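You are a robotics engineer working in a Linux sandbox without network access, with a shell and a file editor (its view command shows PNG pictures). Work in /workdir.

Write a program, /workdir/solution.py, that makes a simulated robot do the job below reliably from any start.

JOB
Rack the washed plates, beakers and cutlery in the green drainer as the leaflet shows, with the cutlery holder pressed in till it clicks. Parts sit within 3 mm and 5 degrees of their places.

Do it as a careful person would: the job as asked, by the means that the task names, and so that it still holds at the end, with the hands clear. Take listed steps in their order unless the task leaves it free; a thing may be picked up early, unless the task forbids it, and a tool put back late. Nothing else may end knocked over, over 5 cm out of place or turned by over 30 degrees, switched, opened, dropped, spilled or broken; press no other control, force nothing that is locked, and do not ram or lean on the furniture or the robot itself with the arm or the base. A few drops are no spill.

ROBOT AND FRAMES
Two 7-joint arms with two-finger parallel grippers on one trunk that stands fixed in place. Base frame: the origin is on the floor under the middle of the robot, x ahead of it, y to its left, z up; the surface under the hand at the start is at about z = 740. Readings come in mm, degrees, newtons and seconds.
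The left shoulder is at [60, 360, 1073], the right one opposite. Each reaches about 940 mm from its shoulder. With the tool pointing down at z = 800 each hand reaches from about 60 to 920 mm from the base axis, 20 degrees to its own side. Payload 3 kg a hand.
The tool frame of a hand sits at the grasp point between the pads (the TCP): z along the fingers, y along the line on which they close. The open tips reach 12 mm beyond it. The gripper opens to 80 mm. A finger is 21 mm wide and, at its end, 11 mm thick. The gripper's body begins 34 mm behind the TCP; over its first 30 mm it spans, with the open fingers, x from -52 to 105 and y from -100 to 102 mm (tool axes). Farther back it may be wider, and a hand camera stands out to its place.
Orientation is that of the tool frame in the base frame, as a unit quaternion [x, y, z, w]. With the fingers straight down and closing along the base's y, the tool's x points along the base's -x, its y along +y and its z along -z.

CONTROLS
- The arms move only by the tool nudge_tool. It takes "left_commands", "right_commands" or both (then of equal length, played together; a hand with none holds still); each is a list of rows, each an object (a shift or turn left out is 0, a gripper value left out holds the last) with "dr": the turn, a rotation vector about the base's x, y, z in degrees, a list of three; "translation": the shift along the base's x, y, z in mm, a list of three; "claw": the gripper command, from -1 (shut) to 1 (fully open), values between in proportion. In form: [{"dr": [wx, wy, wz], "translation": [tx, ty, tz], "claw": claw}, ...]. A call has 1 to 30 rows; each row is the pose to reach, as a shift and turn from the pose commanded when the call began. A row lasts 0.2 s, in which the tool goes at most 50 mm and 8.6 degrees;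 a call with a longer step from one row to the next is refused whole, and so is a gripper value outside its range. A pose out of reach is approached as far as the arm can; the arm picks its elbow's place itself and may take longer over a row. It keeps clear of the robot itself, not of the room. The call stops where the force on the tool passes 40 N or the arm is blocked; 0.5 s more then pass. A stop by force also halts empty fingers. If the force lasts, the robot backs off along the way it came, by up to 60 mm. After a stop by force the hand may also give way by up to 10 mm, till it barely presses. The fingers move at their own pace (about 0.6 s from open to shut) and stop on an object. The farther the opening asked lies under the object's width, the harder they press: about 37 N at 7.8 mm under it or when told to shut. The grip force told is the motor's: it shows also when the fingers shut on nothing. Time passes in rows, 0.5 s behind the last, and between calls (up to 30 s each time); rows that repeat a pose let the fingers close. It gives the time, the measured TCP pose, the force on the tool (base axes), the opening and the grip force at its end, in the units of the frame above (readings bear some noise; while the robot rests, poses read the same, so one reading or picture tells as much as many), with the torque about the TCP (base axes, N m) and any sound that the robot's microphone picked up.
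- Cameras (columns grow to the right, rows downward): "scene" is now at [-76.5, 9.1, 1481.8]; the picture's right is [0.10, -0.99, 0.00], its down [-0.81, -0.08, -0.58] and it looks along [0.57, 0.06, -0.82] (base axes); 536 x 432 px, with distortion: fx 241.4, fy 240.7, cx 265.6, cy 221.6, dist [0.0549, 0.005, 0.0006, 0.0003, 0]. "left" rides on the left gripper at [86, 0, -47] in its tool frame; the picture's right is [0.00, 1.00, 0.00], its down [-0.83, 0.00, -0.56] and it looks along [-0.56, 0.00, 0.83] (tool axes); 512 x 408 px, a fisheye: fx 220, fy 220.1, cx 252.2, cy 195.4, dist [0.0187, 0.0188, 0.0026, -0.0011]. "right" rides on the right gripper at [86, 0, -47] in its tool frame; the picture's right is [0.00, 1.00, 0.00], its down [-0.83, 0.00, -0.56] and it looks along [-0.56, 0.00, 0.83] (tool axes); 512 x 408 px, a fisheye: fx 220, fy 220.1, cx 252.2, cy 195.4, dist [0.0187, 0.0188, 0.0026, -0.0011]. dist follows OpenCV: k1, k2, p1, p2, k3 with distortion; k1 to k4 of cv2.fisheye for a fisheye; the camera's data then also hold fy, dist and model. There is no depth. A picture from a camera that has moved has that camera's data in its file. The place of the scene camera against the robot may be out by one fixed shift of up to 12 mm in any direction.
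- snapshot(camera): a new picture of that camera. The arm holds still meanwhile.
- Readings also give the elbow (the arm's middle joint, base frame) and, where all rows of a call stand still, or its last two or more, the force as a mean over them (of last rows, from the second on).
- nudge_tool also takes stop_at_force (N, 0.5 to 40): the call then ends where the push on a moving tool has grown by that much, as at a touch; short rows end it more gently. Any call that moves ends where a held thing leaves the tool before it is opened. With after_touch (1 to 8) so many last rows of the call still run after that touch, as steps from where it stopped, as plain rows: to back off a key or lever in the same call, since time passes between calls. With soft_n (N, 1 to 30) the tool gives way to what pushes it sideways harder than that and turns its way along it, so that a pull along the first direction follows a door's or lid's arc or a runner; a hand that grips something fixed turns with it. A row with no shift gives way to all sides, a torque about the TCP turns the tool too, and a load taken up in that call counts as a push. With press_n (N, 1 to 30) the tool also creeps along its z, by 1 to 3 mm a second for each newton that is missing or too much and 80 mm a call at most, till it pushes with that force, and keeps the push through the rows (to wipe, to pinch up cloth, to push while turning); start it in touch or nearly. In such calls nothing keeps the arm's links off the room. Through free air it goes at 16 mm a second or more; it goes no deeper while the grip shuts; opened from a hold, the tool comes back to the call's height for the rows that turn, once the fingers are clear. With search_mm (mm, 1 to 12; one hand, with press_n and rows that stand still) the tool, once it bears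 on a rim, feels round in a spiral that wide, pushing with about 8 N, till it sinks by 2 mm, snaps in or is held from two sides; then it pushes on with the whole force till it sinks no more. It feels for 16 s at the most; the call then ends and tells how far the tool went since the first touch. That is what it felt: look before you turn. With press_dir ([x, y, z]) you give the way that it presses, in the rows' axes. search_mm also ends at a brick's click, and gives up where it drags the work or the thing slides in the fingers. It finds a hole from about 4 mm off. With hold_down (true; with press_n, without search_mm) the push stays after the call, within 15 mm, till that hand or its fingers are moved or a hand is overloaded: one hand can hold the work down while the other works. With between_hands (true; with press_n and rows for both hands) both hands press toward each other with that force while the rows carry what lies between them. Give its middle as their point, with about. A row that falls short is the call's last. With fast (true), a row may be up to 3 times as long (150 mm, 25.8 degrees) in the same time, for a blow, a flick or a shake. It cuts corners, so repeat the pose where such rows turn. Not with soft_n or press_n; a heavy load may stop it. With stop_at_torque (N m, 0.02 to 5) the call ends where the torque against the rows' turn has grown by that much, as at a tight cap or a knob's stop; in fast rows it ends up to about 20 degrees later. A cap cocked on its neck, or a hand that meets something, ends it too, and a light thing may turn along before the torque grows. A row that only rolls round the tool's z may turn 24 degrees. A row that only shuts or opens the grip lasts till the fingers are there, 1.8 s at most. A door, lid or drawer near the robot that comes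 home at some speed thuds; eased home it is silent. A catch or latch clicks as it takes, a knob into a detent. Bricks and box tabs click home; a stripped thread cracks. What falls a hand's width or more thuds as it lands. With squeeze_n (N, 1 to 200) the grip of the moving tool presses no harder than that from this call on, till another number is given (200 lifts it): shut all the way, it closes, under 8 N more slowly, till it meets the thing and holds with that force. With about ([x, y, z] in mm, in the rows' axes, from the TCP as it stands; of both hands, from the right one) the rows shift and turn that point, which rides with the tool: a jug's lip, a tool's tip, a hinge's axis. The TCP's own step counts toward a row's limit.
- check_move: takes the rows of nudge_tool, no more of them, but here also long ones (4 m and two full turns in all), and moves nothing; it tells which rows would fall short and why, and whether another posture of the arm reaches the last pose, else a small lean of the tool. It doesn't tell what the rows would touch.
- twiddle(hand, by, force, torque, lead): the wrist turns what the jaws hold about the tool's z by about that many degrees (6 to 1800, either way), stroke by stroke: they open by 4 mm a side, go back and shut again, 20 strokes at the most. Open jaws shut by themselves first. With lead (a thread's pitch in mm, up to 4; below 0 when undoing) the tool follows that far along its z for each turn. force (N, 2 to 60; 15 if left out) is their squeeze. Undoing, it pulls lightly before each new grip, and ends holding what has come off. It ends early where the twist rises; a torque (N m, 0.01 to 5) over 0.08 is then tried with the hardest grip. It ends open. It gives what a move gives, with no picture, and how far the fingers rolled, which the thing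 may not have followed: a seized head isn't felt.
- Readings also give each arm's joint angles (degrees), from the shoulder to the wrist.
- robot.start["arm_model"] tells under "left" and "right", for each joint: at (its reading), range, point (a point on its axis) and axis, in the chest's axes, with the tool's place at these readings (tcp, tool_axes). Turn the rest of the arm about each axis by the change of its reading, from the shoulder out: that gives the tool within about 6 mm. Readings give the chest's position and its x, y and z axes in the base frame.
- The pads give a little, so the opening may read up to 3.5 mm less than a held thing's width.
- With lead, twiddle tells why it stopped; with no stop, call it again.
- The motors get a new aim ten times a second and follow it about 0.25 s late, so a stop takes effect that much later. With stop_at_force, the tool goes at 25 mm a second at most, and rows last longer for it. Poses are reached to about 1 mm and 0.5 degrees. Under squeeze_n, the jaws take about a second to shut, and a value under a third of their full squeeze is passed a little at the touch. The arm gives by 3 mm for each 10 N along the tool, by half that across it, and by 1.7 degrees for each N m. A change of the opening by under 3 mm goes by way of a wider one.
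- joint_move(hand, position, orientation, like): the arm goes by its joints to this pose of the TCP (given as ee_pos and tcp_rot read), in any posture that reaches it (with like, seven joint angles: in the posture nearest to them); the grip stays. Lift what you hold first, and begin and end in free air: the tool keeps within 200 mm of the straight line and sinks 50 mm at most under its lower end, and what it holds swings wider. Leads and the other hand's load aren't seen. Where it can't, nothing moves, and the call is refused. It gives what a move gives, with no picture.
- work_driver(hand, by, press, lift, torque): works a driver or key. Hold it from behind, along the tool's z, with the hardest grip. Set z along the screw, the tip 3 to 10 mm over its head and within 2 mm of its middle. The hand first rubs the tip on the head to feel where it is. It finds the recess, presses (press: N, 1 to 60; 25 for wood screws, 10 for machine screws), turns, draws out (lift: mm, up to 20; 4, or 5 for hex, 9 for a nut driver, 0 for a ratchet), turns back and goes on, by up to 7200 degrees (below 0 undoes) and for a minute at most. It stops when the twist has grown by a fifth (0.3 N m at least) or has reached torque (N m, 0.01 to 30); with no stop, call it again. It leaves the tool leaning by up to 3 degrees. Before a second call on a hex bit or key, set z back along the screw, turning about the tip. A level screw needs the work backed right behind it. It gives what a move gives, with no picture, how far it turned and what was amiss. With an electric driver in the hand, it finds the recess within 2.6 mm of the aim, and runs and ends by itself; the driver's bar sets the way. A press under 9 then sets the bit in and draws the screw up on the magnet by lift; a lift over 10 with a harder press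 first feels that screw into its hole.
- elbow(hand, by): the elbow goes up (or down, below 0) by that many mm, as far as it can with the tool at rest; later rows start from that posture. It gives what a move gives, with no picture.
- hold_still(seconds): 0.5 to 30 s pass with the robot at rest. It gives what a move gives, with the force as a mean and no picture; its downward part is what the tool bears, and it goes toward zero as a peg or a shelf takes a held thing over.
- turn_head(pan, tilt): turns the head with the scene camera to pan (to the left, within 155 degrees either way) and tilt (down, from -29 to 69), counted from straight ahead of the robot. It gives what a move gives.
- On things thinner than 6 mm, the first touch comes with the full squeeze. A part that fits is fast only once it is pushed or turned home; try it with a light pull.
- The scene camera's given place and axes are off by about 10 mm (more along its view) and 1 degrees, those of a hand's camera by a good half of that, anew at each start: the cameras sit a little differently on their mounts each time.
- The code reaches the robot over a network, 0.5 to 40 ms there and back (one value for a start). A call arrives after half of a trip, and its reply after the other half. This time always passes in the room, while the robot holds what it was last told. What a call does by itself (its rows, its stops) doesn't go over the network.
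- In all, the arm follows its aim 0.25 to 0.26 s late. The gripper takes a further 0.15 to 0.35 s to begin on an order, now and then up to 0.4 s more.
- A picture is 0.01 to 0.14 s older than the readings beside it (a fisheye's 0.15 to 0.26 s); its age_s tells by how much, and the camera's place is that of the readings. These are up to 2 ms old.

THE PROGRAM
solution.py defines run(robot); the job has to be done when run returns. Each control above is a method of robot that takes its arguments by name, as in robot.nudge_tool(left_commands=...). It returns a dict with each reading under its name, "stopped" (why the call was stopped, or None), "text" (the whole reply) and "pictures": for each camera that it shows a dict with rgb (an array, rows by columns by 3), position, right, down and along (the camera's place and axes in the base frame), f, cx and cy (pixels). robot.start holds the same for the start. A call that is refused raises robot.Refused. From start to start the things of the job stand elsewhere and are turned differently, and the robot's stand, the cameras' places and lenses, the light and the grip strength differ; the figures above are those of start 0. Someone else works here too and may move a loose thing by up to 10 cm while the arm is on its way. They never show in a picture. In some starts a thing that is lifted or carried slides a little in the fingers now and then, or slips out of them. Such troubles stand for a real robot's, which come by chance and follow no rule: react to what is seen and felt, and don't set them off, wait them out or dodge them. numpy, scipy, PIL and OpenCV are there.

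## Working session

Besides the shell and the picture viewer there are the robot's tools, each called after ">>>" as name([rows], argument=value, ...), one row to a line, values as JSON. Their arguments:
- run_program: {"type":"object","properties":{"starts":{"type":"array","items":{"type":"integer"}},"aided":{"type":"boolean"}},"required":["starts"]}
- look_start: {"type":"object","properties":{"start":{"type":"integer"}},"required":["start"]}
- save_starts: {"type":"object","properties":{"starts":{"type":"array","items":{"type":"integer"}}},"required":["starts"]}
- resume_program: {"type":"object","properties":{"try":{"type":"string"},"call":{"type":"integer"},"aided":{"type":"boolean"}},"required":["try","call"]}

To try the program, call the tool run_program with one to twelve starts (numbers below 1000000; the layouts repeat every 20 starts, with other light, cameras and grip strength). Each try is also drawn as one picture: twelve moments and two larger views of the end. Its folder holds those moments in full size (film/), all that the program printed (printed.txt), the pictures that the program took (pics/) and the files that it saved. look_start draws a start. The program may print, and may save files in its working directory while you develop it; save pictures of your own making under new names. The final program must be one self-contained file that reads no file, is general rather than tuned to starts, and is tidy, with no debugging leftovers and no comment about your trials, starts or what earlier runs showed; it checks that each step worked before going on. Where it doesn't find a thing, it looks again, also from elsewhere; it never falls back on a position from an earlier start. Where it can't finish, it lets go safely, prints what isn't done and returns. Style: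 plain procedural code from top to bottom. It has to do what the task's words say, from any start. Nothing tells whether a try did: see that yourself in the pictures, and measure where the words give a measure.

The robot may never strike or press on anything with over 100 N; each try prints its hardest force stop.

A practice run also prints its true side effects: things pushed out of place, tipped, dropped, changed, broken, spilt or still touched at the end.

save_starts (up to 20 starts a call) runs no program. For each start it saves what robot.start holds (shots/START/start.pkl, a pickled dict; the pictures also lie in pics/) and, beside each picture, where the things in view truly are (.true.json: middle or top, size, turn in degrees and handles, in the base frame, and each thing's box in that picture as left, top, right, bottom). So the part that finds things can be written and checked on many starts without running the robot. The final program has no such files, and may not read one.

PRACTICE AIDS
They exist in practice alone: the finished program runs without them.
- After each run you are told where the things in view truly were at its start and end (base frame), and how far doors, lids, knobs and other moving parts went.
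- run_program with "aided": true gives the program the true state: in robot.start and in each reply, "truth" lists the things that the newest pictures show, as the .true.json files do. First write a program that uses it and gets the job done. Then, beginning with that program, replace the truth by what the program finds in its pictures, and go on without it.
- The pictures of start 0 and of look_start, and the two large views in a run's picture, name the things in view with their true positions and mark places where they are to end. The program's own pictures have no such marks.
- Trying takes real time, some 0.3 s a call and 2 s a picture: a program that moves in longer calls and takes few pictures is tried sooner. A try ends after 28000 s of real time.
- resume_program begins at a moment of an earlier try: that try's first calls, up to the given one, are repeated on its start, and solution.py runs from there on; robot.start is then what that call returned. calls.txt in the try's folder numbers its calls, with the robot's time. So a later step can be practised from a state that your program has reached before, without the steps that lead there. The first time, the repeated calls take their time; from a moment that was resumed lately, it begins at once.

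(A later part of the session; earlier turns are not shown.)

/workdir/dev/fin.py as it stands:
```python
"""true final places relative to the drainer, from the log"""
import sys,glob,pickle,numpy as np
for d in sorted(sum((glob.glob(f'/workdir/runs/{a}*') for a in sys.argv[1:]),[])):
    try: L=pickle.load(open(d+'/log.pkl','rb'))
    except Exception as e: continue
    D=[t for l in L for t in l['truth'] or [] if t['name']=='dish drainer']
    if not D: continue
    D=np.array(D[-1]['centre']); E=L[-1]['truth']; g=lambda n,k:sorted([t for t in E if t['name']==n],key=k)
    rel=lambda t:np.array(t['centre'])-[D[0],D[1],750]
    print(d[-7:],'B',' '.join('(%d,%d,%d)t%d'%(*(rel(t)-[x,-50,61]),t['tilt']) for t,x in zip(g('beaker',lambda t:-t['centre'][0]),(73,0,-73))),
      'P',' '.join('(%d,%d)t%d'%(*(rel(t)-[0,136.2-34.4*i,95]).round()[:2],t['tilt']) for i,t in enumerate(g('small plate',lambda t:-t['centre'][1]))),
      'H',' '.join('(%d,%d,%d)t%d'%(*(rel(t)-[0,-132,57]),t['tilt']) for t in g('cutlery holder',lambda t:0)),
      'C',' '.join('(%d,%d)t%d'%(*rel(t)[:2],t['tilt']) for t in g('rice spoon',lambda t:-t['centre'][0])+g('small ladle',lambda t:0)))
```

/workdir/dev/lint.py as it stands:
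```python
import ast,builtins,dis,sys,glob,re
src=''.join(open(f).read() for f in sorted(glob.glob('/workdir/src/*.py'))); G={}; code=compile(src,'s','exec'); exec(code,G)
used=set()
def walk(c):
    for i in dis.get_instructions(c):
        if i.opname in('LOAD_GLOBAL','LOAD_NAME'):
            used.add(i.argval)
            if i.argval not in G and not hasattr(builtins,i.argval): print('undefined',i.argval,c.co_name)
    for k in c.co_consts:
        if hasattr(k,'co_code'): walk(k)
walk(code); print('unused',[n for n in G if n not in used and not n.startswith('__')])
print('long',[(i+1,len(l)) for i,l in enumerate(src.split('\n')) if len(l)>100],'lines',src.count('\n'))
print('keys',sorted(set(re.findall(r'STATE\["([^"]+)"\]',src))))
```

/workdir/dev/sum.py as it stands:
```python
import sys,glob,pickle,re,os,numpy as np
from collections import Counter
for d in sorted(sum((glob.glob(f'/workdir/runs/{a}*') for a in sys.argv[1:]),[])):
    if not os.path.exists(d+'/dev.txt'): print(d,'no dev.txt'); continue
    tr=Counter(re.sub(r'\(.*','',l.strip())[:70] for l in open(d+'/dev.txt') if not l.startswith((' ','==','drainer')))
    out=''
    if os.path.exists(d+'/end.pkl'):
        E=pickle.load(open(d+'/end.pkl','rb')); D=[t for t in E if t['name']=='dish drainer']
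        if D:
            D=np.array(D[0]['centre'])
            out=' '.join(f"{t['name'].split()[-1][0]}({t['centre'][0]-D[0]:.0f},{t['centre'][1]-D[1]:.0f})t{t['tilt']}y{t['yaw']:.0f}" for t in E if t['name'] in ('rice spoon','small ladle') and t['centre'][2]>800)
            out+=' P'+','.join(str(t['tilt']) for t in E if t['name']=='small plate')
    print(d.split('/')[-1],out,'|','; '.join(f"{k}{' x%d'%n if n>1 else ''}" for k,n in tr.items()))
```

>>> run_program(starts=[220,228,230,239,221,222,224,229,223,232,234,235], aided=true)

```text
start 220: the program ran to its end; ended at 733 s after 482 calls; force stops 0; side effects: none; picture: runs/037_start220/film.png
truly, at the start (base frame, mm): small plate middle [315.0, 295.0, 763.0], turned -90.0 degrees; small plate middle [561.0, 502.0, 763.0], turned 109.0 degrees; small plate middle [495.0, 295.0, 763.0], turned -90.0 degrees; small plate middle [322.0, 549.0, 763.0], turned -2.0 degrees; beaker middle [358.0, -415.0, 787.0], turned 136.0 degrees; beaker middle [615.0, -359.0, 781.0], turned 126.0 degrees; beaker middle [581.0, -156.0, 791.0], turned 21.0 degrees; rice spoon middle [390.0, -255.0, 755.0], turned 27.0 degrees; rice spoon middle [333.0, -255.0, 755.0], turned 27.0 degrees; small ladle middle [270.0, -273.0, 761.0], turned 101.0 degrees; cutlery holder middle [465.0, -240.0, 788.0], turned -179.0 degrees; dish drainer middle [405.0, 25.0, 794.0], turned -90.0 degrees; long draining board middle [405.0, 90.0, 754.0], turned -90.0 degrees; drainer leaflet middle [761.0, 166.0, 873.0], turned -86.0 degrees
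truly, at the end (base frame, mm): small plate middle [405.0, 93.0, 845.0], turned -1.0 degrees; small plate middle [405.0, 127.0, 845.0], turned 164.0 degrees; small plate middle [405.0, 161.0, 845.0], turned 0.0 degrees; small plate middle [405.0, 59.0, 846.0], turned 4.0 degrees; beaker middle [332.0, -26.0, 811.0], turned -78.0 degrees; beaker middle [406.0, -25.0, 811.0], turned -152.0 degrees; beaker middle [478.0, -25.0, 811.0], turned 80.0 degrees; rice spoon middle [361.0, -124.0, 850.0], turned -94.0 degrees; rice spoon middle [450.0, -125.0, 850.0], turned -84.0 degrees; small ladle middle [406.0, -134.0, 866.0], turned -89.0 degrees; cutlery holder middle [405.0, -108.0, 808.0], turned 90.0 degrees
real 1074 cpu 53 racked 11

start 228: the program ran to its end; ended at 722 s after 485 calls; force stops 0; side effects: none; picture: runs/037_start228/film.png
truly, at the start (base frame, mm): small plate middle [315.0, 395.0, 763.0], turned -90.0 degrees; small plate middle [511.0, 660.0, 763.0], turned 104.0 degrees; small plate middle [536.0, 429.0, 763.0], turned 94.0 degrees; small plate middle [315.0, 575.0, 763.0], turned -90.0 degrees; beaker middle [512.0, -117.0, 791.0], turned 82.0 degrees; beaker middle [618.0, -115.0, 781.0], turned 4.0 degrees; beaker middle [444.0, -276.0, 791.0], turned 89.0 degrees; rice spoon middle [390.0, -155.0, 755.0], turned 26.0 degrees; rice spoon middle [333.0, -155.0, 755.0], turned 26.0 degrees; small ladle middle [270.0, -173.0, 761.0], turned 100.0 degrees; cutlery holder middle [587.0, -344.0, 778.0], turned 86.0 degrees; drainer leaflet middle [748.0, 198.0, 873.0], turned -85.0 degrees; dish drainer middle [405.0, 125.0, 794.0], turned -90.0 degrees; long draining board middle [405.0, 190.0, 754.0],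 turned -90.0 degrees
truly, at the end (base frame, mm): small plate middle [405.0, 193.0, 846.0], turned -1.0 degrees; small plate middle [405.0, 227.0, 846.0], turned 169.0 degrees; small plate middle [405.0, 261.0, 844.0], turned 178.0 degrees; small plate middle [405.0, 159.0, 846.0], turned 2.0 degrees; beaker middle [333.0, 76.0, 811.0], turned 77.0 degrees; beaker middle [405.0, 76.0, 811.0], turned 38.0 degrees; beaker middle [476.0, 76.0, 811.0], turned 168.0 degrees; rice spoon middle [361.0, -24.0, 850.0], turned -93.0 degrees; rice spoon middle [449.0, -25.0, 850.0], turned -87.0 degrees; small ladle middle [404.0, -34.0, 866.0], turned -91.0 degrees; cutlery holder middle [405.0, -8.0, 808.0], turned 90.0 degrees
real 1079 cpu 54 racked 11

start 230: the program ran to its end; ended at 776 s after 510 calls; force stops 2, the hardest at 40 N; side effects: none; picture: runs/037_start230/film.png
truly, at the start (base frame, mm): small plate middle [272.0, 347.0, 763.0], turned 16.0 degrees; small plate middle [567.0, 541.0, 763.0], turned 166.0 degrees; small plate middle [495.0, 345.0, 763.0], turned -90.0 degrees; small plate middle [338.0, 545.0, 763.0], turned -166.0 degrees; beaker middle [399.0, -373.0, 786.0], turned -53.0 degrees; beaker middle [561.0, -369.0, 787.0], turned 169.0 degrees; beaker middle [629.0, -155.0, 781.0], turned -64.0 degrees; rice spoon middle [390.0, -205.0, 755.0], turned 27.0 degrees; rice spoon middle [333.0, -205.0, 755.0], turned 27.0 degrees; small ladle middle [270.0, -223.0, 761.0], turned 101.0 degrees; cutlery holder middle [517.0, -174.0, 788.0], turned -16.0 degrees; drainer leaflet middle [705.0, 133.0, 873.0], turned -88.0 degrees; long draining board middle [405.0, 140.0, 754.0], turned -90.0 degrees;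 dish drainer middle [405.0, 75.0, 794.0], turned -90.0 degrees
truly, at the end (base frame, mm): small plate middle [405.0, 143.0, 845.0], turned 165.0 degrees; small plate middle [405.0, 177.0, 844.0], turned -179.0 degrees; small plate middle [405.0, 211.0, 846.0], turned -5.0 degrees; small plate middle [405.0, 109.0, 846.0], turned -171.0 degrees; beaker middle [332.0, 25.0, 811.0], turned -88.0 degrees; beaker middle [405.0, 24.0, 811.0], turned 174.0 degrees; beaker middle [477.0, 26.0, 811.0], turned 2.0 degrees; rice spoon middle [359.0, -72.0, 851.0], turned -93.0 degrees; rice spoon middle [449.0, -73.0, 851.0], turned -86.0 degrees; small ladle middle [406.0, -82.0, 866.0], turned -88.0 degrees; cutlery holder middle [404.0, -57.0, 808.0], turned -90.0 degrees
real 1125 cpu 56 racked 11

start 239: the program ran to its end; ended at 887 s after 571 calls; force stops 1, the hardest at 40 N; side effects: none; picture: runs/037_start239/film.png
truly, at the start (base frame, mm): small plate middle [270.0, 330.0, 763.0], turned -148.0 degrees; small plate middle [537.0, 562.0, 763.0], turned 114.0 degrees; small plate middle [523.0, 305.0, 763.0], turned -82.0 degrees; small plate middle [281.0, 539.0, 763.0], turned -95.0 degrees; beaker middle [465.0, -437.0, 781.0], turned -61.0 degrees; beaker middle [642.0, -342.0, 765.0], turned 120.0 degrees; beaker middle [583.0, 78.0, 791.0], turned -90.0 degrees; rice spoon middle [390.0, -255.0, 755.0], turned 27.0 degrees; rice spoon middle [333.0, -255.0, 755.0], turned 27.0 degrees; small ladle middle [270.0, -273.0, 761.0], turned 101.0 degrees; cutlery holder middle [461.0, -305.0, 788.0], turned 4.0 degrees; drainer leaflet middle [749.0, 27.0, 873.0], turned -87.0 degrees; long draining board middle [405.0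, 90.0, 754.0], turned -90.0 degrees; dish drainer middle [405.0, 25.0, 794.0], turned -90.0 degrees
truly, at the end (base frame, mm): small plate middle [405.0, 93.0, 844.0], turned -161.0 degrees; small plate middle [405.0, 127.0, 844.0], turned 174.0 degrees; small plate middle [405.0, 161.0, 846.0], turned -2.0 degrees; small plate middle [405.0, 59.0, 846.0], turned -4.0 degrees; beaker middle [332.0, -25.0, 811.0], turned -33.0 degrees; beaker middle [405.0, -27.0, 811.0], turned -155.0 degrees; beaker middle [477.0, -24.0, 811.0], turned 83.0 degrees; rice spoon middle [362.0, -124.0, 851.0], turned -91.0 degrees; rice spoon middle [449.0, -124.0, 850.0], turned -86.0 degrees; small ladle middle [405.0, -133.0, 866.0], turned -92.0 degrees; cutlery holder middle [406.0, -107.0, 808.0], turned -90.0 degrees
real 1275 cpu 67 racked 11

start 221: the program ran to its end; ended at 741 s after 496 calls; force stops 0; side effects: none; picture: runs/037_start221/film.png
truly, at the start (base frame, mm): small plate middle [415.0, 295.0, 763.0], turned -90.0 degrees; small plate middle [676.0, 488.0, 763.0], turned 3.0 degrees; small plate middle [626.0, 312.0, 763.0], turned -180.0 degrees; small plate middle [457.0, 523.0, 763.0], turned -51.0 degrees; beaker middle [735.0, -205.0, 781.0], turned 10.0 degrees; beaker middle [561.0, -283.0, 791.0], turned 18.0 degrees; beaker middle [708.0, 8.0, 787.0], turned -122.0 degrees; rice spoon middle [490.0, -255.0, 755.0], turned 27.0 degrees; rice spoon middle [433.0, -255.0, 755.0], turned 27.0 degrees; small ladle middle [370.0, -273.0, 761.0], turned 101.0 degrees; cutlery holder middle [492.0, -367.0, 788.0], turned -88.0 degrees; long draining board middle [505.0, 90.0, 754.0], turned -90.0 degrees; dish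 drainer middle [505.0, 25.0, 794.0], turned -90.0 degrees; drainer leaflet middle [862.0, 155.0, 873.0], turned -90.0 degrees
truly, at the end (base frame, mm): small plate middle [505.0, 161.0, 844.0], turned 174.0 degrees; small plate middle [505.0, 127.0, 844.0], turned 3.0 degrees; small plate middle [505.0, 93.0, 845.0], turned 179.0 degrees; small plate middle [505.0, 59.0, 844.0], turned -3.0 degrees; beaker middle [432.0, -24.0, 811.0], turned 12.0 degrees; beaker middle [506.0, -24.0, 811.0], turned 61.0 degrees; beaker middle [576.0, -25.0, 811.0], turned -83.0 degrees; rice spoon middle [461.0, -126.0, 850.0], turned -97.0 degrees; rice spoon middle [549.0, -126.0, 850.0], turned -87.0 degrees; small ladle middle [505.0, -136.0, 865.0], turned -90.0 degrees; cutlery holder middle [505.0, -108.0, 808.0], turned 90.0 degrees
real 1071 cpu 60 racked 11

start 222: the program ran to its end; ended at 837 s after 553 calls; force stops 0; side effects: none; picture: runs/037_start222/film.png
truly, at the start (base frame, mm): small plate middle [365.0, 345.0, 763.0], turned -90.0 degrees; small plate middle [561.0, 574.0, 763.0], turned 106.0 degrees; small plate middle [545.0, 345.0, 763.0], turned -90.0 degrees; small plate middle [354.0, 584.0, 763.0], turned 119.0 degrees; beaker middle [455.0, -411.0, 766.0], turned 170.0 degrees; beaker middle [664.0, -301.0, 781.0], turned 81.0 degrees; beaker middle [658.0, -107.0, 787.0], turned 138.0 degrees; rice spoon middle [440.0, -205.0, 755.0], turned 26.0 degrees; rice spoon middle [383.0, -205.0, 755.0], turned 26.0 degrees; small ladle middle [320.0, -223.0, 761.0], turned 100.0 degrees; cutlery holder middle [541.0, -213.0, 788.0], turned 119.0 degrees; drainer leaflet middle [755.0, 190.0, 873.0], turned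 -89.0 degrees; dish drainer middle [455.0, 75.0, 794.0], turned -90.0 degrees; long draining board middle [455.0, 140.0, 754.0], turned -90.0 degrees
truly, at the end (base frame, mm): small plate middle [455.0, 143.0, 845.0], turned -6.0 degrees; small plate middle [455.0, 177.0, 846.0], turned 175.0 degrees; small plate middle [455.0, 211.0, 844.0], turned -177.0 degrees; small plate middle [455.0, 109.0, 844.0], turned 177.0 degrees; beaker middle [382.0, 26.0, 811.0], turned 55.0 degrees; beaker middle [454.0, 27.0, 811.0], turned 142.0 degrees; beaker middle [528.0, 26.0, 811.0], turned -104.0 degrees; rice spoon middle [412.0, -75.0, 850.0], turned -90.0 degrees; rice spoon middle [498.0, -75.0, 850.0], turned -89.0 degrees; small ladle middle [455.0, -85.0, 866.0], turned -89.0 degrees; cutlery holder middle [455.0, -58.0, 808.0], turned 89.0 degrees
real 1212 cpu 61 racked 11

start 224: the program ran to its end; ended at 682 s after 459 calls; force stops 0; side effects: none; picture: runs/037_start224/film.png
truly, at the start (base frame, mm): small plate middle [361.0, 325.0, 763.0], turned 178.0 degrees; small plate middle [617.0, 509.0, 763.0], turned -53.0 degrees; small plate middle [594.0, 281.0, 763.0], turned 179.0 degrees; small plate middle [337.0, 553.0, 763.0], turned -57.0 degrees; beaker middle [484.0, -424.0, 781.0], turned 89.0 degrees; beaker middle [394.0, -428.0, 781.0], turned -134.0 degrees; beaker middle [677.0, -356.0, 781.0], turned -150.0 degrees; rice spoon middle [440.0, -255.0, 755.0], turned 27.0 degrees; rice spoon middle [383.0, -255.0, 755.0], turned 27.0 degrees; small ladle middle [320.0, -273.0, 761.0], turned 101.0 degrees; cutlery holder middle [595.0, -215.0, 788.0], turned -74.0 degrees; dish drainer middle [455.0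, 25.0, 794.0], turned -90.0 degrees; long draining board middle [455.0, 90.0, 754.0], turned -90.0 degrees; drainer leaflet middle [795.0, 125.0, 873.0], turned -88.0 degrees
truly, at the end (base frame, mm): small plate middle [455.0, 93.0, 844.0], turned -179.0 degrees; small plate middle [455.0, 127.0, 846.0], turned -2.0 degrees; small plate middle [455.0, 161.0, 844.0], turned -177.0 degrees; small plate middle [455.0, 59.0, 846.0], turned -2.0 degrees; beaker middle [382.0, -23.0, 811.0], turned 149.0 degrees; beaker middle [456.0, -24.0, 811.0], turned -74.0 degrees; beaker middle [528.0, -26.0, 811.0], turned -67.0 degrees; rice spoon middle [411.0, -123.0, 850.0], turned -91.0 degrees; rice spoon middle [498.0, -123.0, 850.0], turned -87.0 degrees; small ladle middle [454.0, -132.0, 866.0], turned -92.0 degrees; cutlery holder middle [454.0, -107.0, 808.0], turned -90.0 degrees
real 980 cpu 45 racked 11

start 229: the program ran to its end; ended at 663 s after 437 calls; force stops 0; side effects: none; picture: runs/037_start229/film.png
truly, at the start (base frame, mm): small plate middle [401.0, 294.0, 763.0], turned 108.0 degrees; small plate middle [622.0, 506.0, 763.0], turned -29.0 degrees; small plate middle [607.0, 280.0, 763.0], turned 1.0 degrees; small plate middle [380.0, 512.0, 763.0], turned -49.0 degrees; beaker middle [620.0, -483.0, 781.0], turned 84.0 degrees; beaker middle [734.0, -272.0, 781.0], turned -169.0 degrees; beaker middle [736.0, -358.0, 781.0], turned 176.0 degrees; rice spoon middle [490.0, -305.0, 755.0], turned 26.0 degrees; rice spoon middle [433.0, -305.0, 755.0], turned 26.0 degrees; small ladle middle [370.0, -323.0, 761.0], turned 100.0 degrees; cutlery holder middle [593.0, -311.0, 788.0], turned 106.0 degrees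; drainer leaflet middle [836.0, 105.0, 873.0], turned -94.0 degrees; long draining board middle [505.0, 40.0, 754.0], turned -90.0 degrees; dish drainer middle [505.0, -25.0, 794.0], turned -90.0 degrees
truly, at the end (base frame, mm): small plate middle [505.0, 43.0, 846.0], turned 178.0 degrees; small plate middle [505.0, 77.0, 846.0], turned 0.0 degrees; small plate middle [505.0, 111.0, 846.0], turned -173.0 degrees; small plate middle [505.0, 9.0, 846.0], turned -2.0 degrees; beaker middle [432.0, -75.0, 811.0], turned 108.0 degrees; beaker middle [506.0, -74.0, 811.0], turned -128.0 degrees; beaker middle [578.0, -74.0, 811.0], turned -96.0 degrees; rice spoon middle [457.0, -173.0, 850.0], turned -108.0 degrees; rice spoon middle [549.0, -173.0, 850.0], turned -90.0 degrees; small ladle middle [506.0, -183.0, 866.0], turned -89.0 degrees; cutlery holder middle [506.0, -157.0, 808.0], turned 90.0 degrees
real 980 cpu 44 racked 11

start 223: the program ran to its end; ended at 664 s after 432 calls; force stops 0; side effects: none; picture: runs/037_start223/film.png
truly, at the start (base frame, mm): small plate middle [365.0, 345.0, 763.0], turned -90.0 degrees; small plate middle [568.0, 561.0, 763.0], turned -167.0 degrees; small plate middle [545.0, 345.0, 763.0], turned -90.0 degrees; small plate middle [365.0, 525.0, 763.0], turned -90.0 degrees; beaker middle [572.0, -389.0, 781.0], turned 39.0 degrees; beaker middle [679.0, -331.0, 781.0], turned -164.0 degrees; beaker middle [692.0, -124.0, 781.0], turned -142.0 degrees; rice spoon middle [440.0, -205.0, 755.0], turned 26.0 degrees; rice spoon middle [383.0, -205.0, 755.0], turned 26.0 degrees; small ladle middle [320.0, -223.0, 761.0], turned 100.0 degrees; cutlery holder middle [513.0, -220.0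, 788.0], turned 0.0 degrees; drainer leaflet middle [776.0, 173.0, 873.0], turned -90.0 degrees; long draining board middle [455.0, 140.0, 754.0], turned -90.0 degrees; dish drainer middle [455.0, 75.0, 794.0], turned -90.0 degrees
truly, at the end (base frame, mm): small plate middle [455.0, 143.0, 844.0], turned -6.0 degrees; small plate middle [455.0, 177.0, 844.0], turned -177.0 degrees; small plate middle [455.0, 211.0, 844.0], turned -6.0 degrees; small plate middle [455.0, 109.0, 846.0], turned -169.0 degrees; beaker middle [382.0, 25.0, 811.0], turned 62.0 degrees; beaker middle [456.0, 25.0, 811.0], turned -116.0 degrees; beaker middle [528.0, 26.0, 811.0], turned -76.0 degrees; rice spoon middle [411.0, -74.0, 851.0], turned -91.0 degrees; rice spoon middle [498.0, -75.0, 850.0], turned -89.0 degrees; small ladle middle [454.0, -84.0, 866.0], turned -92.0 degrees; cutlery holder middle [455.0, -58.0, 808.0], turned -90.0 degrees
real 977 cpu 45 racked 11

start 232: the program ran to its end; ended at 723 s after 488 calls; force stops 0; side effects: none; picture: runs/037_start232/film.png
truly, at the start (base frame, mm): small plate middle [415.0, 345.0, 763.0], turned -90.0 degrees; small plate middle [680.0, 568.0, 763.0], turned 14.0 degrees; small plate middle [595.0, 345.0, 763.0], turned -90.0 degrees; small plate middle [389.0, 556.0, 763.0], turned 96.0 degrees; beaker middle [711.0, -313.0, 786.0], turned 8.0 degrees; beaker middle [531.0, -375.0, 781.0], turned -15.0 degrees; beaker middle [705.0, -84.0, 787.0], turned 133.0 degrees; rice spoon middle [490.0, -205.0, 755.0], turned 27.0 degrees; rice spoon middle [433.0, -205.0, 755.0], turned 27.0 degrees; small ladle middle [370.0, -223.0, 761.0], turned 101.0 degrees; cutlery holder middle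 [563.0, -220.0, 788.0], turned 0.0 degrees; dish drainer middle [505.0, 75.0, 794.0], turned -90.0 degrees; long draining board middle [505.0, 140.0, 754.0], turned -90.0 degrees; drainer leaflet middle [852.0, 133.0, 873.0], turned -89.0 degrees
truly, at the end (base frame, mm): small plate middle [505.0, 143.0, 846.0], turned -85.0 degrees; small plate middle [505.0, 177.0, 846.0], turned 4.0 degrees; small plate middle [505.0, 211.0, 844.0], turned -6.0 degrees; small plate middle [505.0, 109.0, 846.0], turned 171.0 degrees; beaker middle [433.0, 26.0, 811.0], turned 62.0 degrees; beaker middle [505.0, 25.0, 811.0], turned 38.0 degrees; beaker middle [577.0, 26.0, 811.0], turned -140.0 degrees; rice spoon middle [458.0, -74.0, 850.0], turned -102.0 degrees; rice spoon middle [549.0, -74.0, 850.0], turned -83.0 degrees; small ladle middle [505.0, -83.0, 866.0], turned -88.0 degrees; cutlery holder middle [504.0, -57.0, 808.0], turned -90.0 degrees
real 1049 cpu 50 racked 11

start 234: the program ran to its end; ended at 710 s after 470 calls; force stops 0; side effects: none; picture: runs/037_start234/film.png
truly, at the start (base frame, mm): small plate middle [365.0, 345.0, 763.0], turned -90.0 degrees; small plate middle [598.0, 590.0, 763.0], turned -163.0 degrees; small plate middle [545.0, 345.0, 763.0], turned -90.0 degrees; small plate middle [389.0, 542.0, 763.0], turned 13.0 degrees; beaker middle [593.0, -220.0, 791.0], turned -90.0 degrees; beaker middle [660.0, -371.0, 781.0], turned -26.0 degrees; beaker middle [677.0, -152.0, 781.0], turned 162.0 degrees; rice spoon middle [440.0, -205.0, 755.0], turned 27.0 degrees; rice spoon middle [383.0, -205.0, 755.0], turned 27.0 degrees; small ladle middle [320.0, -223.0, 761.0], turned 101.0 degrees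; cutlery holder middle [513.0, -220.0, 788.0], turned 0.0 degrees; dish drainer middle [455.0, 75.0, 794.0], turned -90.0 degrees; long draining board middle [455.0, 140.0, 754.0], turned -90.0 degrees; drainer leaflet middle [784.0, 155.0, 873.0], turned -97.0 degrees
truly, at the end (base frame, mm): small plate middle [455.0, 143.0, 844.0], turned -18.0 degrees; small plate middle [455.0, 177.0, 845.0], turned -177.0 degrees; small plate middle [455.0, 211.0, 846.0], turned 0.0 degrees; small plate middle [455.0, 109.0, 846.0], turned 2.0 degrees; beaker middle [383.0, 26.0, 811.0], turned -83.0 degrees; beaker middle [454.0, 26.0, 811.0], turned 29.0 degrees; beaker middle [527.0, 27.0, 811.0], turned -134.0 degrees; rice spoon middle [413.0, -74.0, 852.0], turned -89.0 degrees; rice spoon middle [500.0, -74.0, 852.0], turned -88.0 degrees; small ladle middle [456.0, -85.0, 865.0], turned -88.0 degrees; cutlery holder middle [455.0, -58.0, 808.0], turned -90.0 degrees
real 1021 cpu 46 racked 11

start 235: the program ran to its end; ended at 861 s after 630 calls; force stops 0; side effects: none; picture: runs/037_start235/film.png
truly, at the start (base frame, mm): small plate middle [333.0, 307.0, 763.0], turned 157.0 degrees; small plate middle [615.0, 506.0, 763.0], turned -146.0 degrees; small plate middle [545.0, 295.0, 763.0], turned -90.0 degrees; small plate middle [352.0, 544.0, 763.0], turned 11.0 degrees; beaker middle [673.0, -288.0, 781.0], turned -46.0 degrees; beaker middle [454.0, -422.0, 786.0], turned 100.0 degrees; beaker middle [540.0, -448.0, 781.0], turned -155.0 degrees; rice spoon middle [440.0, -255.0, 755.0], turned 26.0 degrees; rice spoon middle [383.0, -255.0, 755.0], turned 26.0 degrees; small ladle middle [320.0, -273.0, 761.0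], turned 100.0 degrees; cutlery holder middle [657.0, -416.0, 778.0], turned 1.0 degrees; drainer leaflet middle [763.0, 107.0, 873.0], turned -93.0 degrees; dish drainer middle [455.0, 25.0, 794.0], turned -90.0 degrees; long draining board middle [455.0, 90.0, 754.0], turned -90.0 degrees
truly, at the end (base frame, mm): small plate middle [455.0, 93.0, 844.0], turned -177.0 degrees; small plate middle [455.0, 127.0, 844.0], turned -162.0 degrees; small plate middle [455.0, 161.0, 845.0], turned -6.0 degrees; small plate middle [455.0, 59.0, 845.0], turned 3.0 degrees; beaker middle [382.0, -26.0, 811.0], turned -3.0 degrees; beaker middle [545.0, -621.0, 30.0], turned -59.0 degrees; beaker middle [528.0, -26.0, 811.0], turned -82.0 degrees; rice spoon middle [408.0, -123.0, 850.0], turned -103.0 degrees; rice spoon middle [502.0, -123.0, 850.0], turned -77.0 degrees; small ladle middle [456.0, -133.0, 866.0], turned -85.0 degrees; cutlery holder middle [454.0, -107.0, 808.0], turned -90.0 degrees
real 1227 cpu 49 racked 10
```

```bash
cd /workdir; cp -r src dev/src_037; python dev/sum.py 037 | cut -c1-420; python dev/fin.py 037; grep -v "not shown" runs/037_start235/dev.txt | grep -A8 -m1 "== purple" | cut -c1-170; for r in 230 239; do grep -B3 -A2 "its limit" runs/037_start$r/dev.txt | cut -c1-170; done
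```

```text
037_start220  | blue plate: it is no longer where it was; Everything is racked.
037_start221  | Everything is racked.
037_start222  | blue plate: it does not go down; near spoon: it has slid in the fingers; Everything is racked.
037_start223  | Everything is racked.
037_start224  | pink plate: it is no longer where it was; Everything is racked.
037_start228  | Everything is racked.
037_start229  | Everything is racked.
037_start230  | pink plate: the fingers closed to 0 mm; Everything is racked.
037_start232  | yellow beaker: it is no longer where it was; far spoon: it slipped out of the fingers; Everything is racked.
037_start234  | Everything is racked.
037_start235  | purple beaker: it slipped out of the fingers; purple beaker: it was not found x4; Not done: purple beaker
037_start239  | ladle: it has slid in the fingers; Everything is racked.
tart220 B (0,0,0)t0 (1,0,0)t0 (0,-1,0)t0 P (0,0)t86 (0,0)t86 (0,1)t86 (0,1)t86 H (0,-1,1)t1 C (45,-150)t15 (-44,-149)t15 (1,-159)t15
tart221 B (-2,0,0)t0 (1,1,0)t0 (0,1,0)t0 P (0,0)t86 (0,0)t86 (0,1)t86 (0,1)t86 H (0,-1,1)t2 C (44,-151)t16 (-44,-151)t16 (0,-161)t16
tart222 B (0,1,0)t0 (-1,2,0)t0 (0,1,0)t0 P (0,0)t86 (0,0)t86 (0,1)t86 (0,1)t86 H (0,-1,1)t2 C (43,-150)t15 (-43,-150)t16 (0,-160)t15
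tart223 B (0,1,0)t0 (1,0,0)t0 (0,0,0)t0 P (0,0)t86 (0,0)t86 (0,1)t86 (0,1)t86 H (0,-1,1)t1 C (43,-150)t15 (-44,-149)t11 (-1,-159)t15
tart224 B (0,-1,0)t0 (1,1,0)t0 (0,2,0)t0 P (0,0)t86 (0,0)t86 (0,1)t86 (0,1)t86 H (-1,0,1)t0 C (43,-148)t14 (-44,-148)t14 (-1,-157)t14
tart228 B (-2,1,0)t0 (0,1,0)t0 (1,1,0)t0 P (0,0)t86 (0,0)t86 (0,1)t86 (0,1)t86 H (0,-1,1)t1 C (44,-150)t15 (-44,-149)t15 (-1,-159)t15
tart229 B (0,1,0)t0 (1,1,0)t0 (0,0,0)t0 P (0,0)t86 (0,0)t86 (0,1)t86 (0,1)t86 H (1,0,1)t0 C (44,-148)t14 (-48,-148)t15 (1,-158)t14
tart230 B (-1,1,0)t0 (0,-1,0)t0 (0,0,0)t0 P (0,0)t86 (0,0)t86 (0,1)t86 (0,1)t86 H (-1,0,1)t0 C (44,-148)t12 (-46,-147)t11 (1,-157)t14
tart232 B (-1,1,0)t0 (0,0,0)t0 (1,1,0)t0 P (0,0)t86 (0,0)t86 (0,1)t86 (0,1)t86 H (-1,0,1)t0 C (44,-149)t14 (-47,-149)t14 (0,-158)t14
tart234 B (-1,2,0)t0 (-1,1,0)t0 (1,1,0)t0 P (0,0)t86 (0,0)t86 (0,1)t86 (0,1)t86 H (0,-1,1)t2 C (45,-149)t11 (-42,-149)t11 (1,-160)t15
tart235 B (0,-1,0)t0 (-73,-1,0)t0 P (0,0)t86 (0,0)t86 (0,1)t86 (0,1)t86 H (-1,0,1)t0 C (47,-148)t14 (-47,-148)t14 (1,-158)t14
tart239 B (-1,1,0)t0 (0,-2,0)t0 (0,0,0)t0 P (0,0)t86 (0,0)t86 (0,1)t86 (0,1)t86 H (1,0,1)t1 C (44,-149)t14 (-43,-149)t11 (0,-158)t14
== purple beaker call 190 t 268
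   grasp right at [ 453.5 -422.7  786.5] tilt 12/-89 q [  -8.    9.   -2.  152.   32.   24. -129.] cost 0 comfort 119 0.7s
   >> 204 nudge_tool row 7 (right hand): the held thing left the tool
   >> 205 nudge_tool heard: thud
purple beaker: it slipped out of the fingers
   >> 206 nudge_tool heard: thud
== purple beaker call 207 t 293
purple beaker: it was not found
== yellow beaker call 249 t 340
   hand: shift [ -2.6 -17.3 -11.7] turn 14.2 w 7.7 err [ 2.  -0.6 -9.2] tilt 75.1/75
== second lime plate call 99 t 149
   grasp left at [270.7 347.3 762.7] tilt 1/67 q [ -1.  14. -13. 169. -62.  -5. -42.] cost 25 comfort 26 0.3s
   >> 112 nudge_tool row 6 (left hand): the force on the tool passed its limit at 40 N 
   hand: shift [ 0.9 -0.5  2.6] turn 1.0 w 4.2 err [ 0.7  0.6 -3.1] tilt 89.8/89
== pink plate call 136 t 208
--
   bowl 0.57 [-0.4 -0.2] tilt 10.4/11
== ladle call 434 t 646
   grasp right at [ 269.7 -252.8  771.4] tilt 90/-90 q [ 50.  11.  -9. 164. -42.  33.  -9.] cost 53 comfort 52 3.2s
   >> 458 nudge_tool row 7 (right hand): the force on the tool passed its limit at 40 N 
== ladle call 460 t 696
   grasp right at [ 422.1 -264.   767. ] tilt 83/-45 q [   6.   19.    5.  149.   34.   29. -156.] cost 0 comfort 138 0.1s
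   bowl 0.54 [ 0.  -0.4] tilt 9.9/10
== ladle call 449 t 691
   grasp right at [ 269.6 -303.3  771.8] tilt 90/-90 q [ 37.   9.  -4. 167. -52.  32.  -6.] cost 55 comfort 34 0.8s
   >> 474 nudge_tool row 7 (right hand): the force on the tool passed its limit at 40 N 
== ladle call 476 t 740
   grasp right at [ 453.7 -312.8  767.4] tilt 83/-45 q [  -3.   21.    6.  144.   26.   32. -156.] cost 0 comfort 141 0.1s
```

```bash
cd /workdir; ls; wc -l src/*.py; python dev/lint.py
```

```text
build.sh
dev
pics
runs
shots
solution.py
src
start0
   75 src/a_base.py
  162 src/b_shapes.py
  316 src/c_motion.py
  193 src/d_camera.py
  132 src/e_drainer.py
  145 src/f_parts.py
  156 src/g_cutlery.py
  104 src/h_find.py
  257 src/i_plan.py
  194 src/j_skills.py
  192 src/k_job.py
 1926 total
unused ['run']
long [(110, 102), (154, 103), (244, 101), (925, 102), (1170, 101), (1176, 101), (1305, 104), (1407, 101), (1915, 103)] lines 1926
keys ['began', 'clicked', 'drainer', 'failed grasps', 'gains', 'held', 'last seen', 'mounts', 'racked', 'readings', 'robot', 'things', 'tries', 'trouble']
```

```bash
cd /workdir; cat src/a_base.py src/c_motion.py
```

```text
"""Racks the plates, beakers and cutlery in the green drainer, as its leaflet shows.

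Lengths are in mm, angles in degrees. A pose is a 4 x 4 matrix in the base frame.
A step that goes wrong raises RuntimeError; the part is then found afresh and tried again.
"""
import re
from functools import cache
from itertools import islice, product, takewhile, tee
from time import process_time

import cv2
import numpy as np
from scipy.fft import fft2, ifft2
from scipy.linalg import inv
from scipy.ndimage import gaussian_filter1d, map_coordinates, maximum_filter
from scipy.optimize import least_squares
from scipy.spatial import ConvexHull
from scipy.spatial.transform import Rotation

STATE = {}  # the robot, its latest readings and what is known of the scene


# ---------------------------------------------------------------- poses

X, Y, Z = np.eye(3)


def unit(v):
    return v / (np.linalg.norm(v, axis=-1, keepdims=True) + 1e-12)


def shift(*v):
    T = np.eye(4)
    T[:3, 3] = np.hstack(v)
    return T


def turn(axis, degrees=1.0):
    T = np.eye(4)
    T[:3, :3] = Rotation.from_rotvec(np.multiply(axis, degrees), degrees=True).as_matrix()
    return T


def frame(origin, z, x):
    """The pose at origin with that z axis and its x axis as near to x as can be."""
    z = unit(z)
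    y = unit(np.cross(z, x))
    T = shift(origin)
    T[:3, :3] = np.column_stack([np.cross(y, z), y, z])
    return T


def apply(T, points):
    return np.asarray(points) @ T[:3, :3].T + T[:3, 3]


def moved(T, step):
    """T shifted by step[:3] and turned about its own origin by step[3:], in base axes."""
    return shift(T[:3, 3] + step[:3]) @ turn(step[3:]) @ shift(-T[:3, 3]) @ T


def difference(A, B):
    """The step that takes pose A to pose B."""
    spin = Rotation.from_matrix(B[:3, :3] @ A[:3, :3].T).as_rotvec(degrees=True)
    return np.r_[B[:3, 3] - A[:3, 3], spin]


def angle(a, b):
    return np.degrees(np.arccos(np.clip(unit(a) @ unit(b), -1, 1)))


def bearing(v):
    return np.degrees(np.arctan2(v[1], v[0]))



# ---------------------------------------------------------------- the arms

SIDE = {"left": 1, "right": -1}
OTHER = {"left": "right", "right": "left"}
JOINT_LIMITS = np.array([(-164, -99, -164, 6, -164, -33, -209), (164, 99, 164, 174, 164, 179, 119)])
USEFUL_LIMITS = np.array([(-150, -65, -150, 0, -158, -28, -203), (150, 90, 150, 220, 158, 150, 113)])
REST = np.array([-40, -26, 0, 144, 0, 62, -40])
WRIST_BOX = [(np.eye(4), (52, 75, 52))]


def call(control, **arguments):
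    """Runs a control of the robot; keeps its readings, and whether the holder has clicked in."""
    robot = STATE["robot"]
    try:
        reply = getattr(robot, control)(**arguments)
    except robot.Refused as refusal:
        raise RuntimeError(f"{control} was refused: {refusal}")
    STATE["readings"].update(reply)
    for sound in re.findall(r"heard:.*\b(snap|click|pop)\b", reply["text"]):
        STATE["clicked"] = sound != "pop"
    return reply


def reading(hand, name):
    return np.array(STATE["readings"][f"{hand}_{name}"], float)


def tool_pose(hand):
    T = shift(reading(hand, "ee_pos"))
    T[:3, :3] = Rotation.from_quat(reading(hand, "tcp_rot")).as_matrix()
    return T


def shoulder(hand):
    return np.array([60, 360 * SIDE[hand], STATE["readings"]["chest position"][2]])


def mirrored(hand, T):
    """The left arm is the right one's mirror image."""
    mirror = np.diag([1, -SIDE[hand], 1, 1])
    return mirror @ T @ mirror


def links(hand, q):
    """The poses of the wrist and the tool at these joint angles."""
    elbow = turn(Z, q[0]) @ turn(Y, q[1]) @ turn(Z, q[2]) @ shift(82.5, 0, 316) @ turn(Y, q[3])
    wrist = elbow @ shift(-82.5, 0, 384) @ turn(Z, q[4])
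    tool = wrist @ turn(Y, q[5]) @ shift(-88, 0, 207) @ turn(Z, q[6])
    return [shift(shoulder(hand)) @ mirrored(hand, T) for T in (wrist, tool)]


def spun(v, radians, i, j):
    """The vectors, given as a list of their components, turned from axis i toward axis j."""
    c, s, v = np.cos(radians), np.sin(radians), list(v)
    v[i], v[j] = c * v[i] - s * v[j], s * v[i] + c * v[j]
    return v


def postures(hand, T):
    """Rows of joint angles that all put the tool at T, and for each the wrist's span.

    For each roll of the hand, the base is followed from the tool back to the shoulder.
    """
    base = inv(mirrored(hand, shift(-shoulder(hand)) @ T))
    q7 = np.radians(np.tile(np.arange(-204, 114, 3), 2))
    x, y, z = spun(base[:3, 3] + 207 * Z, q7, 0, 1)
    x = x - 88
    span = np.sqrt(x ** 2 + y ** 2 + z ** 2)
    with np.errstate(invalid="ignore"):
        q4 = 0.46700 + np.arccos((span ** 2 - 260924.5) / 256545)
        across, _, along = spun([82.5, 0, 316], -q4, 2, 0)
        bend = np.arccos((along + 384) / np.hypot(x, z)) * np.repeat([1, -1], len(q7) // 2)
    q6 = np.arctan2(x, -z) + bend
    side = np.sign(82.5 - across)
    q5 = -np.arctan2(side * y, side * spun([x, y, z], q6, 2, 0)[0])
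    axes = base[:3, [0, 2], None]
    for q, i, j in ((q7, 0, 1), (q6, 2, 0), (q5, 0, 1), (q4, 2, 0)):
        axes = spun(axes, q, i, j)
    q3 = np.arctan(-axes[1][1] / (axes[0][1] + 1e-12))
    axes = spun(axes, q3, 0, 1)
    q2 = np.arctan2(-axes[0][1], axes[2][1])
    q1 = -np.arctan2(axes[1][0], spun(axes, q2, 2, 0)[0][0])
    exists = np.isfinite(q1)
    return np.degrees([q1, q2, q3, q4, q5, q6, q7]).T[exists], span[exists]


def best_posture(hand, T):
    """The best joint angles for a tool pose, elbow up, and their comfort.

    Comfort is the room to the arm's limits, roughly in mm; below zero it is out of reach.
    """
    q, span = postures(hand, T)
    if not len(q):
        return REST, -100
    swing = np.degrees(np.arcsin(np.sin(np.radians(q[:, 1:3])).prod(1)))
    flipped = np.interp(np.abs(q[:, 4]), [45, 80], [28, 0])
    room = np.min([3 * np.minimum(q - USEFUL_LIMITS[0], USEFUL_LIMITS[1] - q).min(1),
                   3 * (50 - np.abs(swing)), 3 * (q[:, 5] + flipped), 712 - span, span - 216], 0)
    room = np.minimum(room, np.hypot(*(apply(T, -207 * Z) - shoulder(OTHER[hand]))[:2]) - 300)
    cost = (150 / (np.maximum(room, 0) + 10) + 100 * (room <= 0)
            + (swing / 8) ** 2 + (q[:, 4] / 40) ** 2 + (q[:, 2] / 30) ** 2)
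    return q[cost.argmin()], room[cost.argmin()]


def comfort(hand, T):
    return best_posture(hand, T)[1]


def posture_near(hand, q, T):
    """The joint angles close to q that bring the tool as near to T as their limits allow."""
    def errors(p):
        return np.r_[difference(links(hand, p)[1], T) * [1, 1, 1, 3, 3, 3], (p - q) / 10]

    low, high = JOINT_LIMITS + [[2], [-2]]
    return least_squares(errors, np.clip(q, low + 1, high - 1), bounds=(low, high), max_nfev=25).x


def keep_out(hand, T):
    """The pose, pushed outward if it would fold the arm too tightly."""
    flange = apply(T, -207 * Z) - shoulder(hand)
    lack = 88 + np.sqrt(max(230 ** 2 - flange[2] ** 2, 150 ** 2)) - np.hypot(*flange[:2])
    return shift(max(lack, 0) * unit(flange * [1, 1, 0])) @ T


def is_free(hand, tool, opening, points, margin):
    """Whether the hand can take that pose, clear of the points and the ground."""
    boxes = hand_boxes(opening)
    if (height_over_ground(tool, boxes[:6]) < 0.5
            or height_over_ground(tool, boxes[6:]) < min(margin, 5)):
        return False
    q, room = best_posture(hand, tool)
    if room <= 0 or clearance(tool, boxes, points) < margin:
        return False
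    wrist = links(hand, q)[0]
    return min(clearance(wrist, WRIST_BOX, points), height_over_ground(wrist, WRIST_BOX)) > 10


# ---------------------------------------------------------------- short moves

def send(hand, rows, **options):
    """One call of nudge_tool. Gives the reason why it ended early, if it did."""
    reply = call("nudge_tool", **{hand + "_commands": rows}, **options)
    return reply["stopped"] or "out of reach" * ("out of reach" in reply["text"])


def rows_to(hand, poses):
    """The poses as rows of nudge_tool."""
    steps = [difference(tool_pose(hand), T).tolist() for T in poses]
    return [{"translation": step[:3], "dr": step[3:]} for step in steps]


def paced(way, step):
    """Poses along the way, about a step apart and closer at both ends."""
    legs = np.array([difference(a, b) for a, b in zip(way, way[1:])])
    rows_for = np.maximum(np.linalg.norm(legs[:, :3], axis=1) / step,
                          np.linalg.norm(legs[:, 3:], axis=1) / min(7, step / 3)) + 1e-6
    marks = np.r_[0, np.cumsum(rows_for)]
    count = int(np.ceil(marks[-1])) + (marks[-1] > 1)
    pace = np.minimum(np.minimum(np.arange(count) + 1, count - np.arange(count)), 2)
    progress = np.interp(np.cumsum(pace) / pace.sum() * marks[-1], marks, np.arange(len(way)))
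    leg = np.minimum(progress.astype(int), len(legs) - 1)
    return [moved(way[i], legs[i] * (p - i)) for i, p in zip(leg, progress)]


def set_opening(hand, opening, **options):
    """Moves the fingers alone, and gives the opening that they reach."""
    for _ in range(3):
        if not send(hand, [{"claw": min(opening / 40 - 1, 1.0)}], **options):
            break
    return float(reading(hand, "grip_width"))


def check_grip(hand):
    if reading(hand, "grip_width") < 1.6:
        STATE["held"][hand] = None
        raise RuntimeError("it slipped out of the fingers")


def check_stop(hand, why):
    """Raises the reason why a move ended early, unless the move can go on."""
    if "left the tool" in why:
        set_opening(hand, 0)
        check_grip(hand)
    elif why and why != "out of reach":
        raise RuntimeError(why)


def follow(hand, way, step=30, rest=1, **options):
    """Moves through the poses, easing in and out. Tells whether a touch ended the move."""
    goal = way[-1]
    for _ in range(5):
        way = paced([tool_pose(hand)] + way, step) + [goal] * rest
        why = send(hand, rows_to(hand, way[:30]), **options)
        if "as much as was asked" in why or ("stop_at_force" in options and "its limit" in why):
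            return True
        check_stop(hand, why)
        gaps = [np.linalg.norm(difference(tool_pose(hand), T)) for T in way[:30] + [goal]]
        way = way[np.argmin(gaps) + 1 if why else 30:] or [goal]
        if len(way) <= rest and gaps[-1] < 10:
            return False
    if gaps[-1] > 10:
        raise RuntimeError(f"the {hand} hand fell short of its pose")
    return False


def settle(hand, goal):
    """Takes out what a move has left over."""
    for _ in range(4):
        error = difference(tool_pose(hand), goal)
        if np.linalg.norm(error[:3]) < 0.8 and np.linalg.norm(error[3:]) < 0.4:
            return
        follow(hand, [goal])


# ---------------------------------------------------------------- long moves

def cells(points):
    return tuple(np.clip(points[:, :2] / 10 + [50, 120], 0, [199, 239]).astype(int).T)


def skyline(reach):
    """A map of how high things stand, or may stand, within reach of each place."""
    heights = np.full((200, 240), STATE["drainer"][2, 3] + 85, np.float32)
    points = obstacles("left pedestal", "right pedestal")
    np.maximum.at(heights, cells(points), points[:, 2])
    return cv2.dilate(heights, cv2.getStructuringElement(cv2.MORPH_ELLIPSE, (reach // 5 + 1,) * 2))


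def headroom(hand, q, heights):
    """The gap from the wrist, the hand and its load down to the skyline."""
    wrist, tool = links(hand, q)
    points = [apply(wrist, box_points(WRIST_BOX)), apply(tool, box_points(hand_boxes(80)))]
    if load := STATE["held"][hand]:
        points.append(apply(tool @ load["pose"], SHAPES[PARTS[load["name"]][0]]))
    points = np.vstack(points)
    return (points[:, 2] - heights[cells(points)]).min()


def raised(hand, q, gap):
    """Postures that take the tool straight up from q, till it has that gap over all near it."""
    ladder, heights = [q], skyline(50)
    while (lack := gap - headroom(hand, ladder[-1], heights)) > 0 and len(ladder) < 6:
        T = shift(0, 0, min(lack + 10, 140)) @ links(hand, ladder[-1])[1]
        ladder.append(posture_near(hand, ladder[-1], keep_out(hand, T)))
    return ladder


def across(hand, start, goal, depth=4):
    """Postures after start that lead to the goal in short, straight steps over the skyline."""
    direct, heights = np.linspace(start, goal, 32), skyline(30)
    gaps = [headroom(hand, q, heights) for q in direct]
    if min(gaps) > 10 or depth == 0:
        return list(np.linspace(start, goal, int(np.abs(goal - start)[:6].max() / 65) + 2)[1:])
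    via = raised(hand, direct[np.argmin(gaps)], 50)[-1]
    return across(hand, start, via, depth - 1) + across(hand, via, goal, depth - 1)


def swing_to(hand, q, splits=2):
    """One move by the joints. If that is refused: in halves, and at last by the tool's poses."""
    T, steps = links(hand, q)[1], np.linspace(reading(hand, "joint angles"), q, 5)
    try:
        why = call("joint_move", hand=hand, position=T[:3, 3].tolist(), like=q.tolist(),
                   orientation=Rotation.from_matrix(T[:3, :3]).as_quat().tolist())["stopped"]
    except RuntimeError:
        if splits:
            swing_to(hand, steps[2], splits - 1)
            swing_to(hand, q, splits - 1)
        else:
            follow(hand, [links(hand, step)[1] for step in steps[1:]])
        return
    if why:
        check_stop(hand, why)
        swing_to(hand, q, splits)


def change_posture(hand, goal):
    """Takes the arm up and across by its joints, and then feels its way down to the goal."""
    up, down = raised(hand, reading(hand, "joint angles"), 20), raised(hand, goal, 20)[::-1]
    for q in up[1:] + across(hand, up[-1], down[0]):
        swing_to(hand, q)
    if follow(hand, [links(hand, q)[1] for q in down[1:] or down], step=10, stop_at_force=10):
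        raise RuntimeError("the hand met something")


def park(hand):
    """Takes the hand up to its own side, out of the other arm's way."""
    if np.abs(reading(hand, "joint angles") - REST).max() > 12:
        change_posture(hand, REST)


def posture_for(hand, way):
    """Joint angles for the way's first pose, from which the arm can follow the rest."""
    for anchor in np.argsort([comfort(hand, T) for T in way]):
        q = best_posture(hand, way[anchor])[0]
        if abs(q[1]) < 8:  # the first and third joint then turn about nearly the same axis
            q = np.r_[q[0] + q[2], q[1], 0, q[3:]]
        chain = [posture_near(hand, q, way[anchor])]
        for T in way[:anchor][::-1]:
            chain.insert(0, posture_near(hand, chain[0], T))
        for T in way[anchor + 1:]:
            chain.append(posture_near(hand, chain[-1], T))
        if all(np.linalg.norm(difference(links(hand, q)[1], T)) < 3 for q, T in zip(chain, way)):
            return chain[0]
    raise RuntimeError(f"the {hand} arm has no posture for that")


def travel(hand, way):
    """Brings the hand to the way's first pose, in a posture in which it can follow the rest."""
    q = posture_for(hand, way)
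    park(OTHER[hand])
    change_posture(hand, q)
    if way[1:]:
        verdict = call("check_move", **{hand + "_commands": rows_to(hand, way[1:])})["text"]
        if "every row is in reach" not in verdict:
            raise RuntimeError(f"the {hand} arm cannot go on from there")
```

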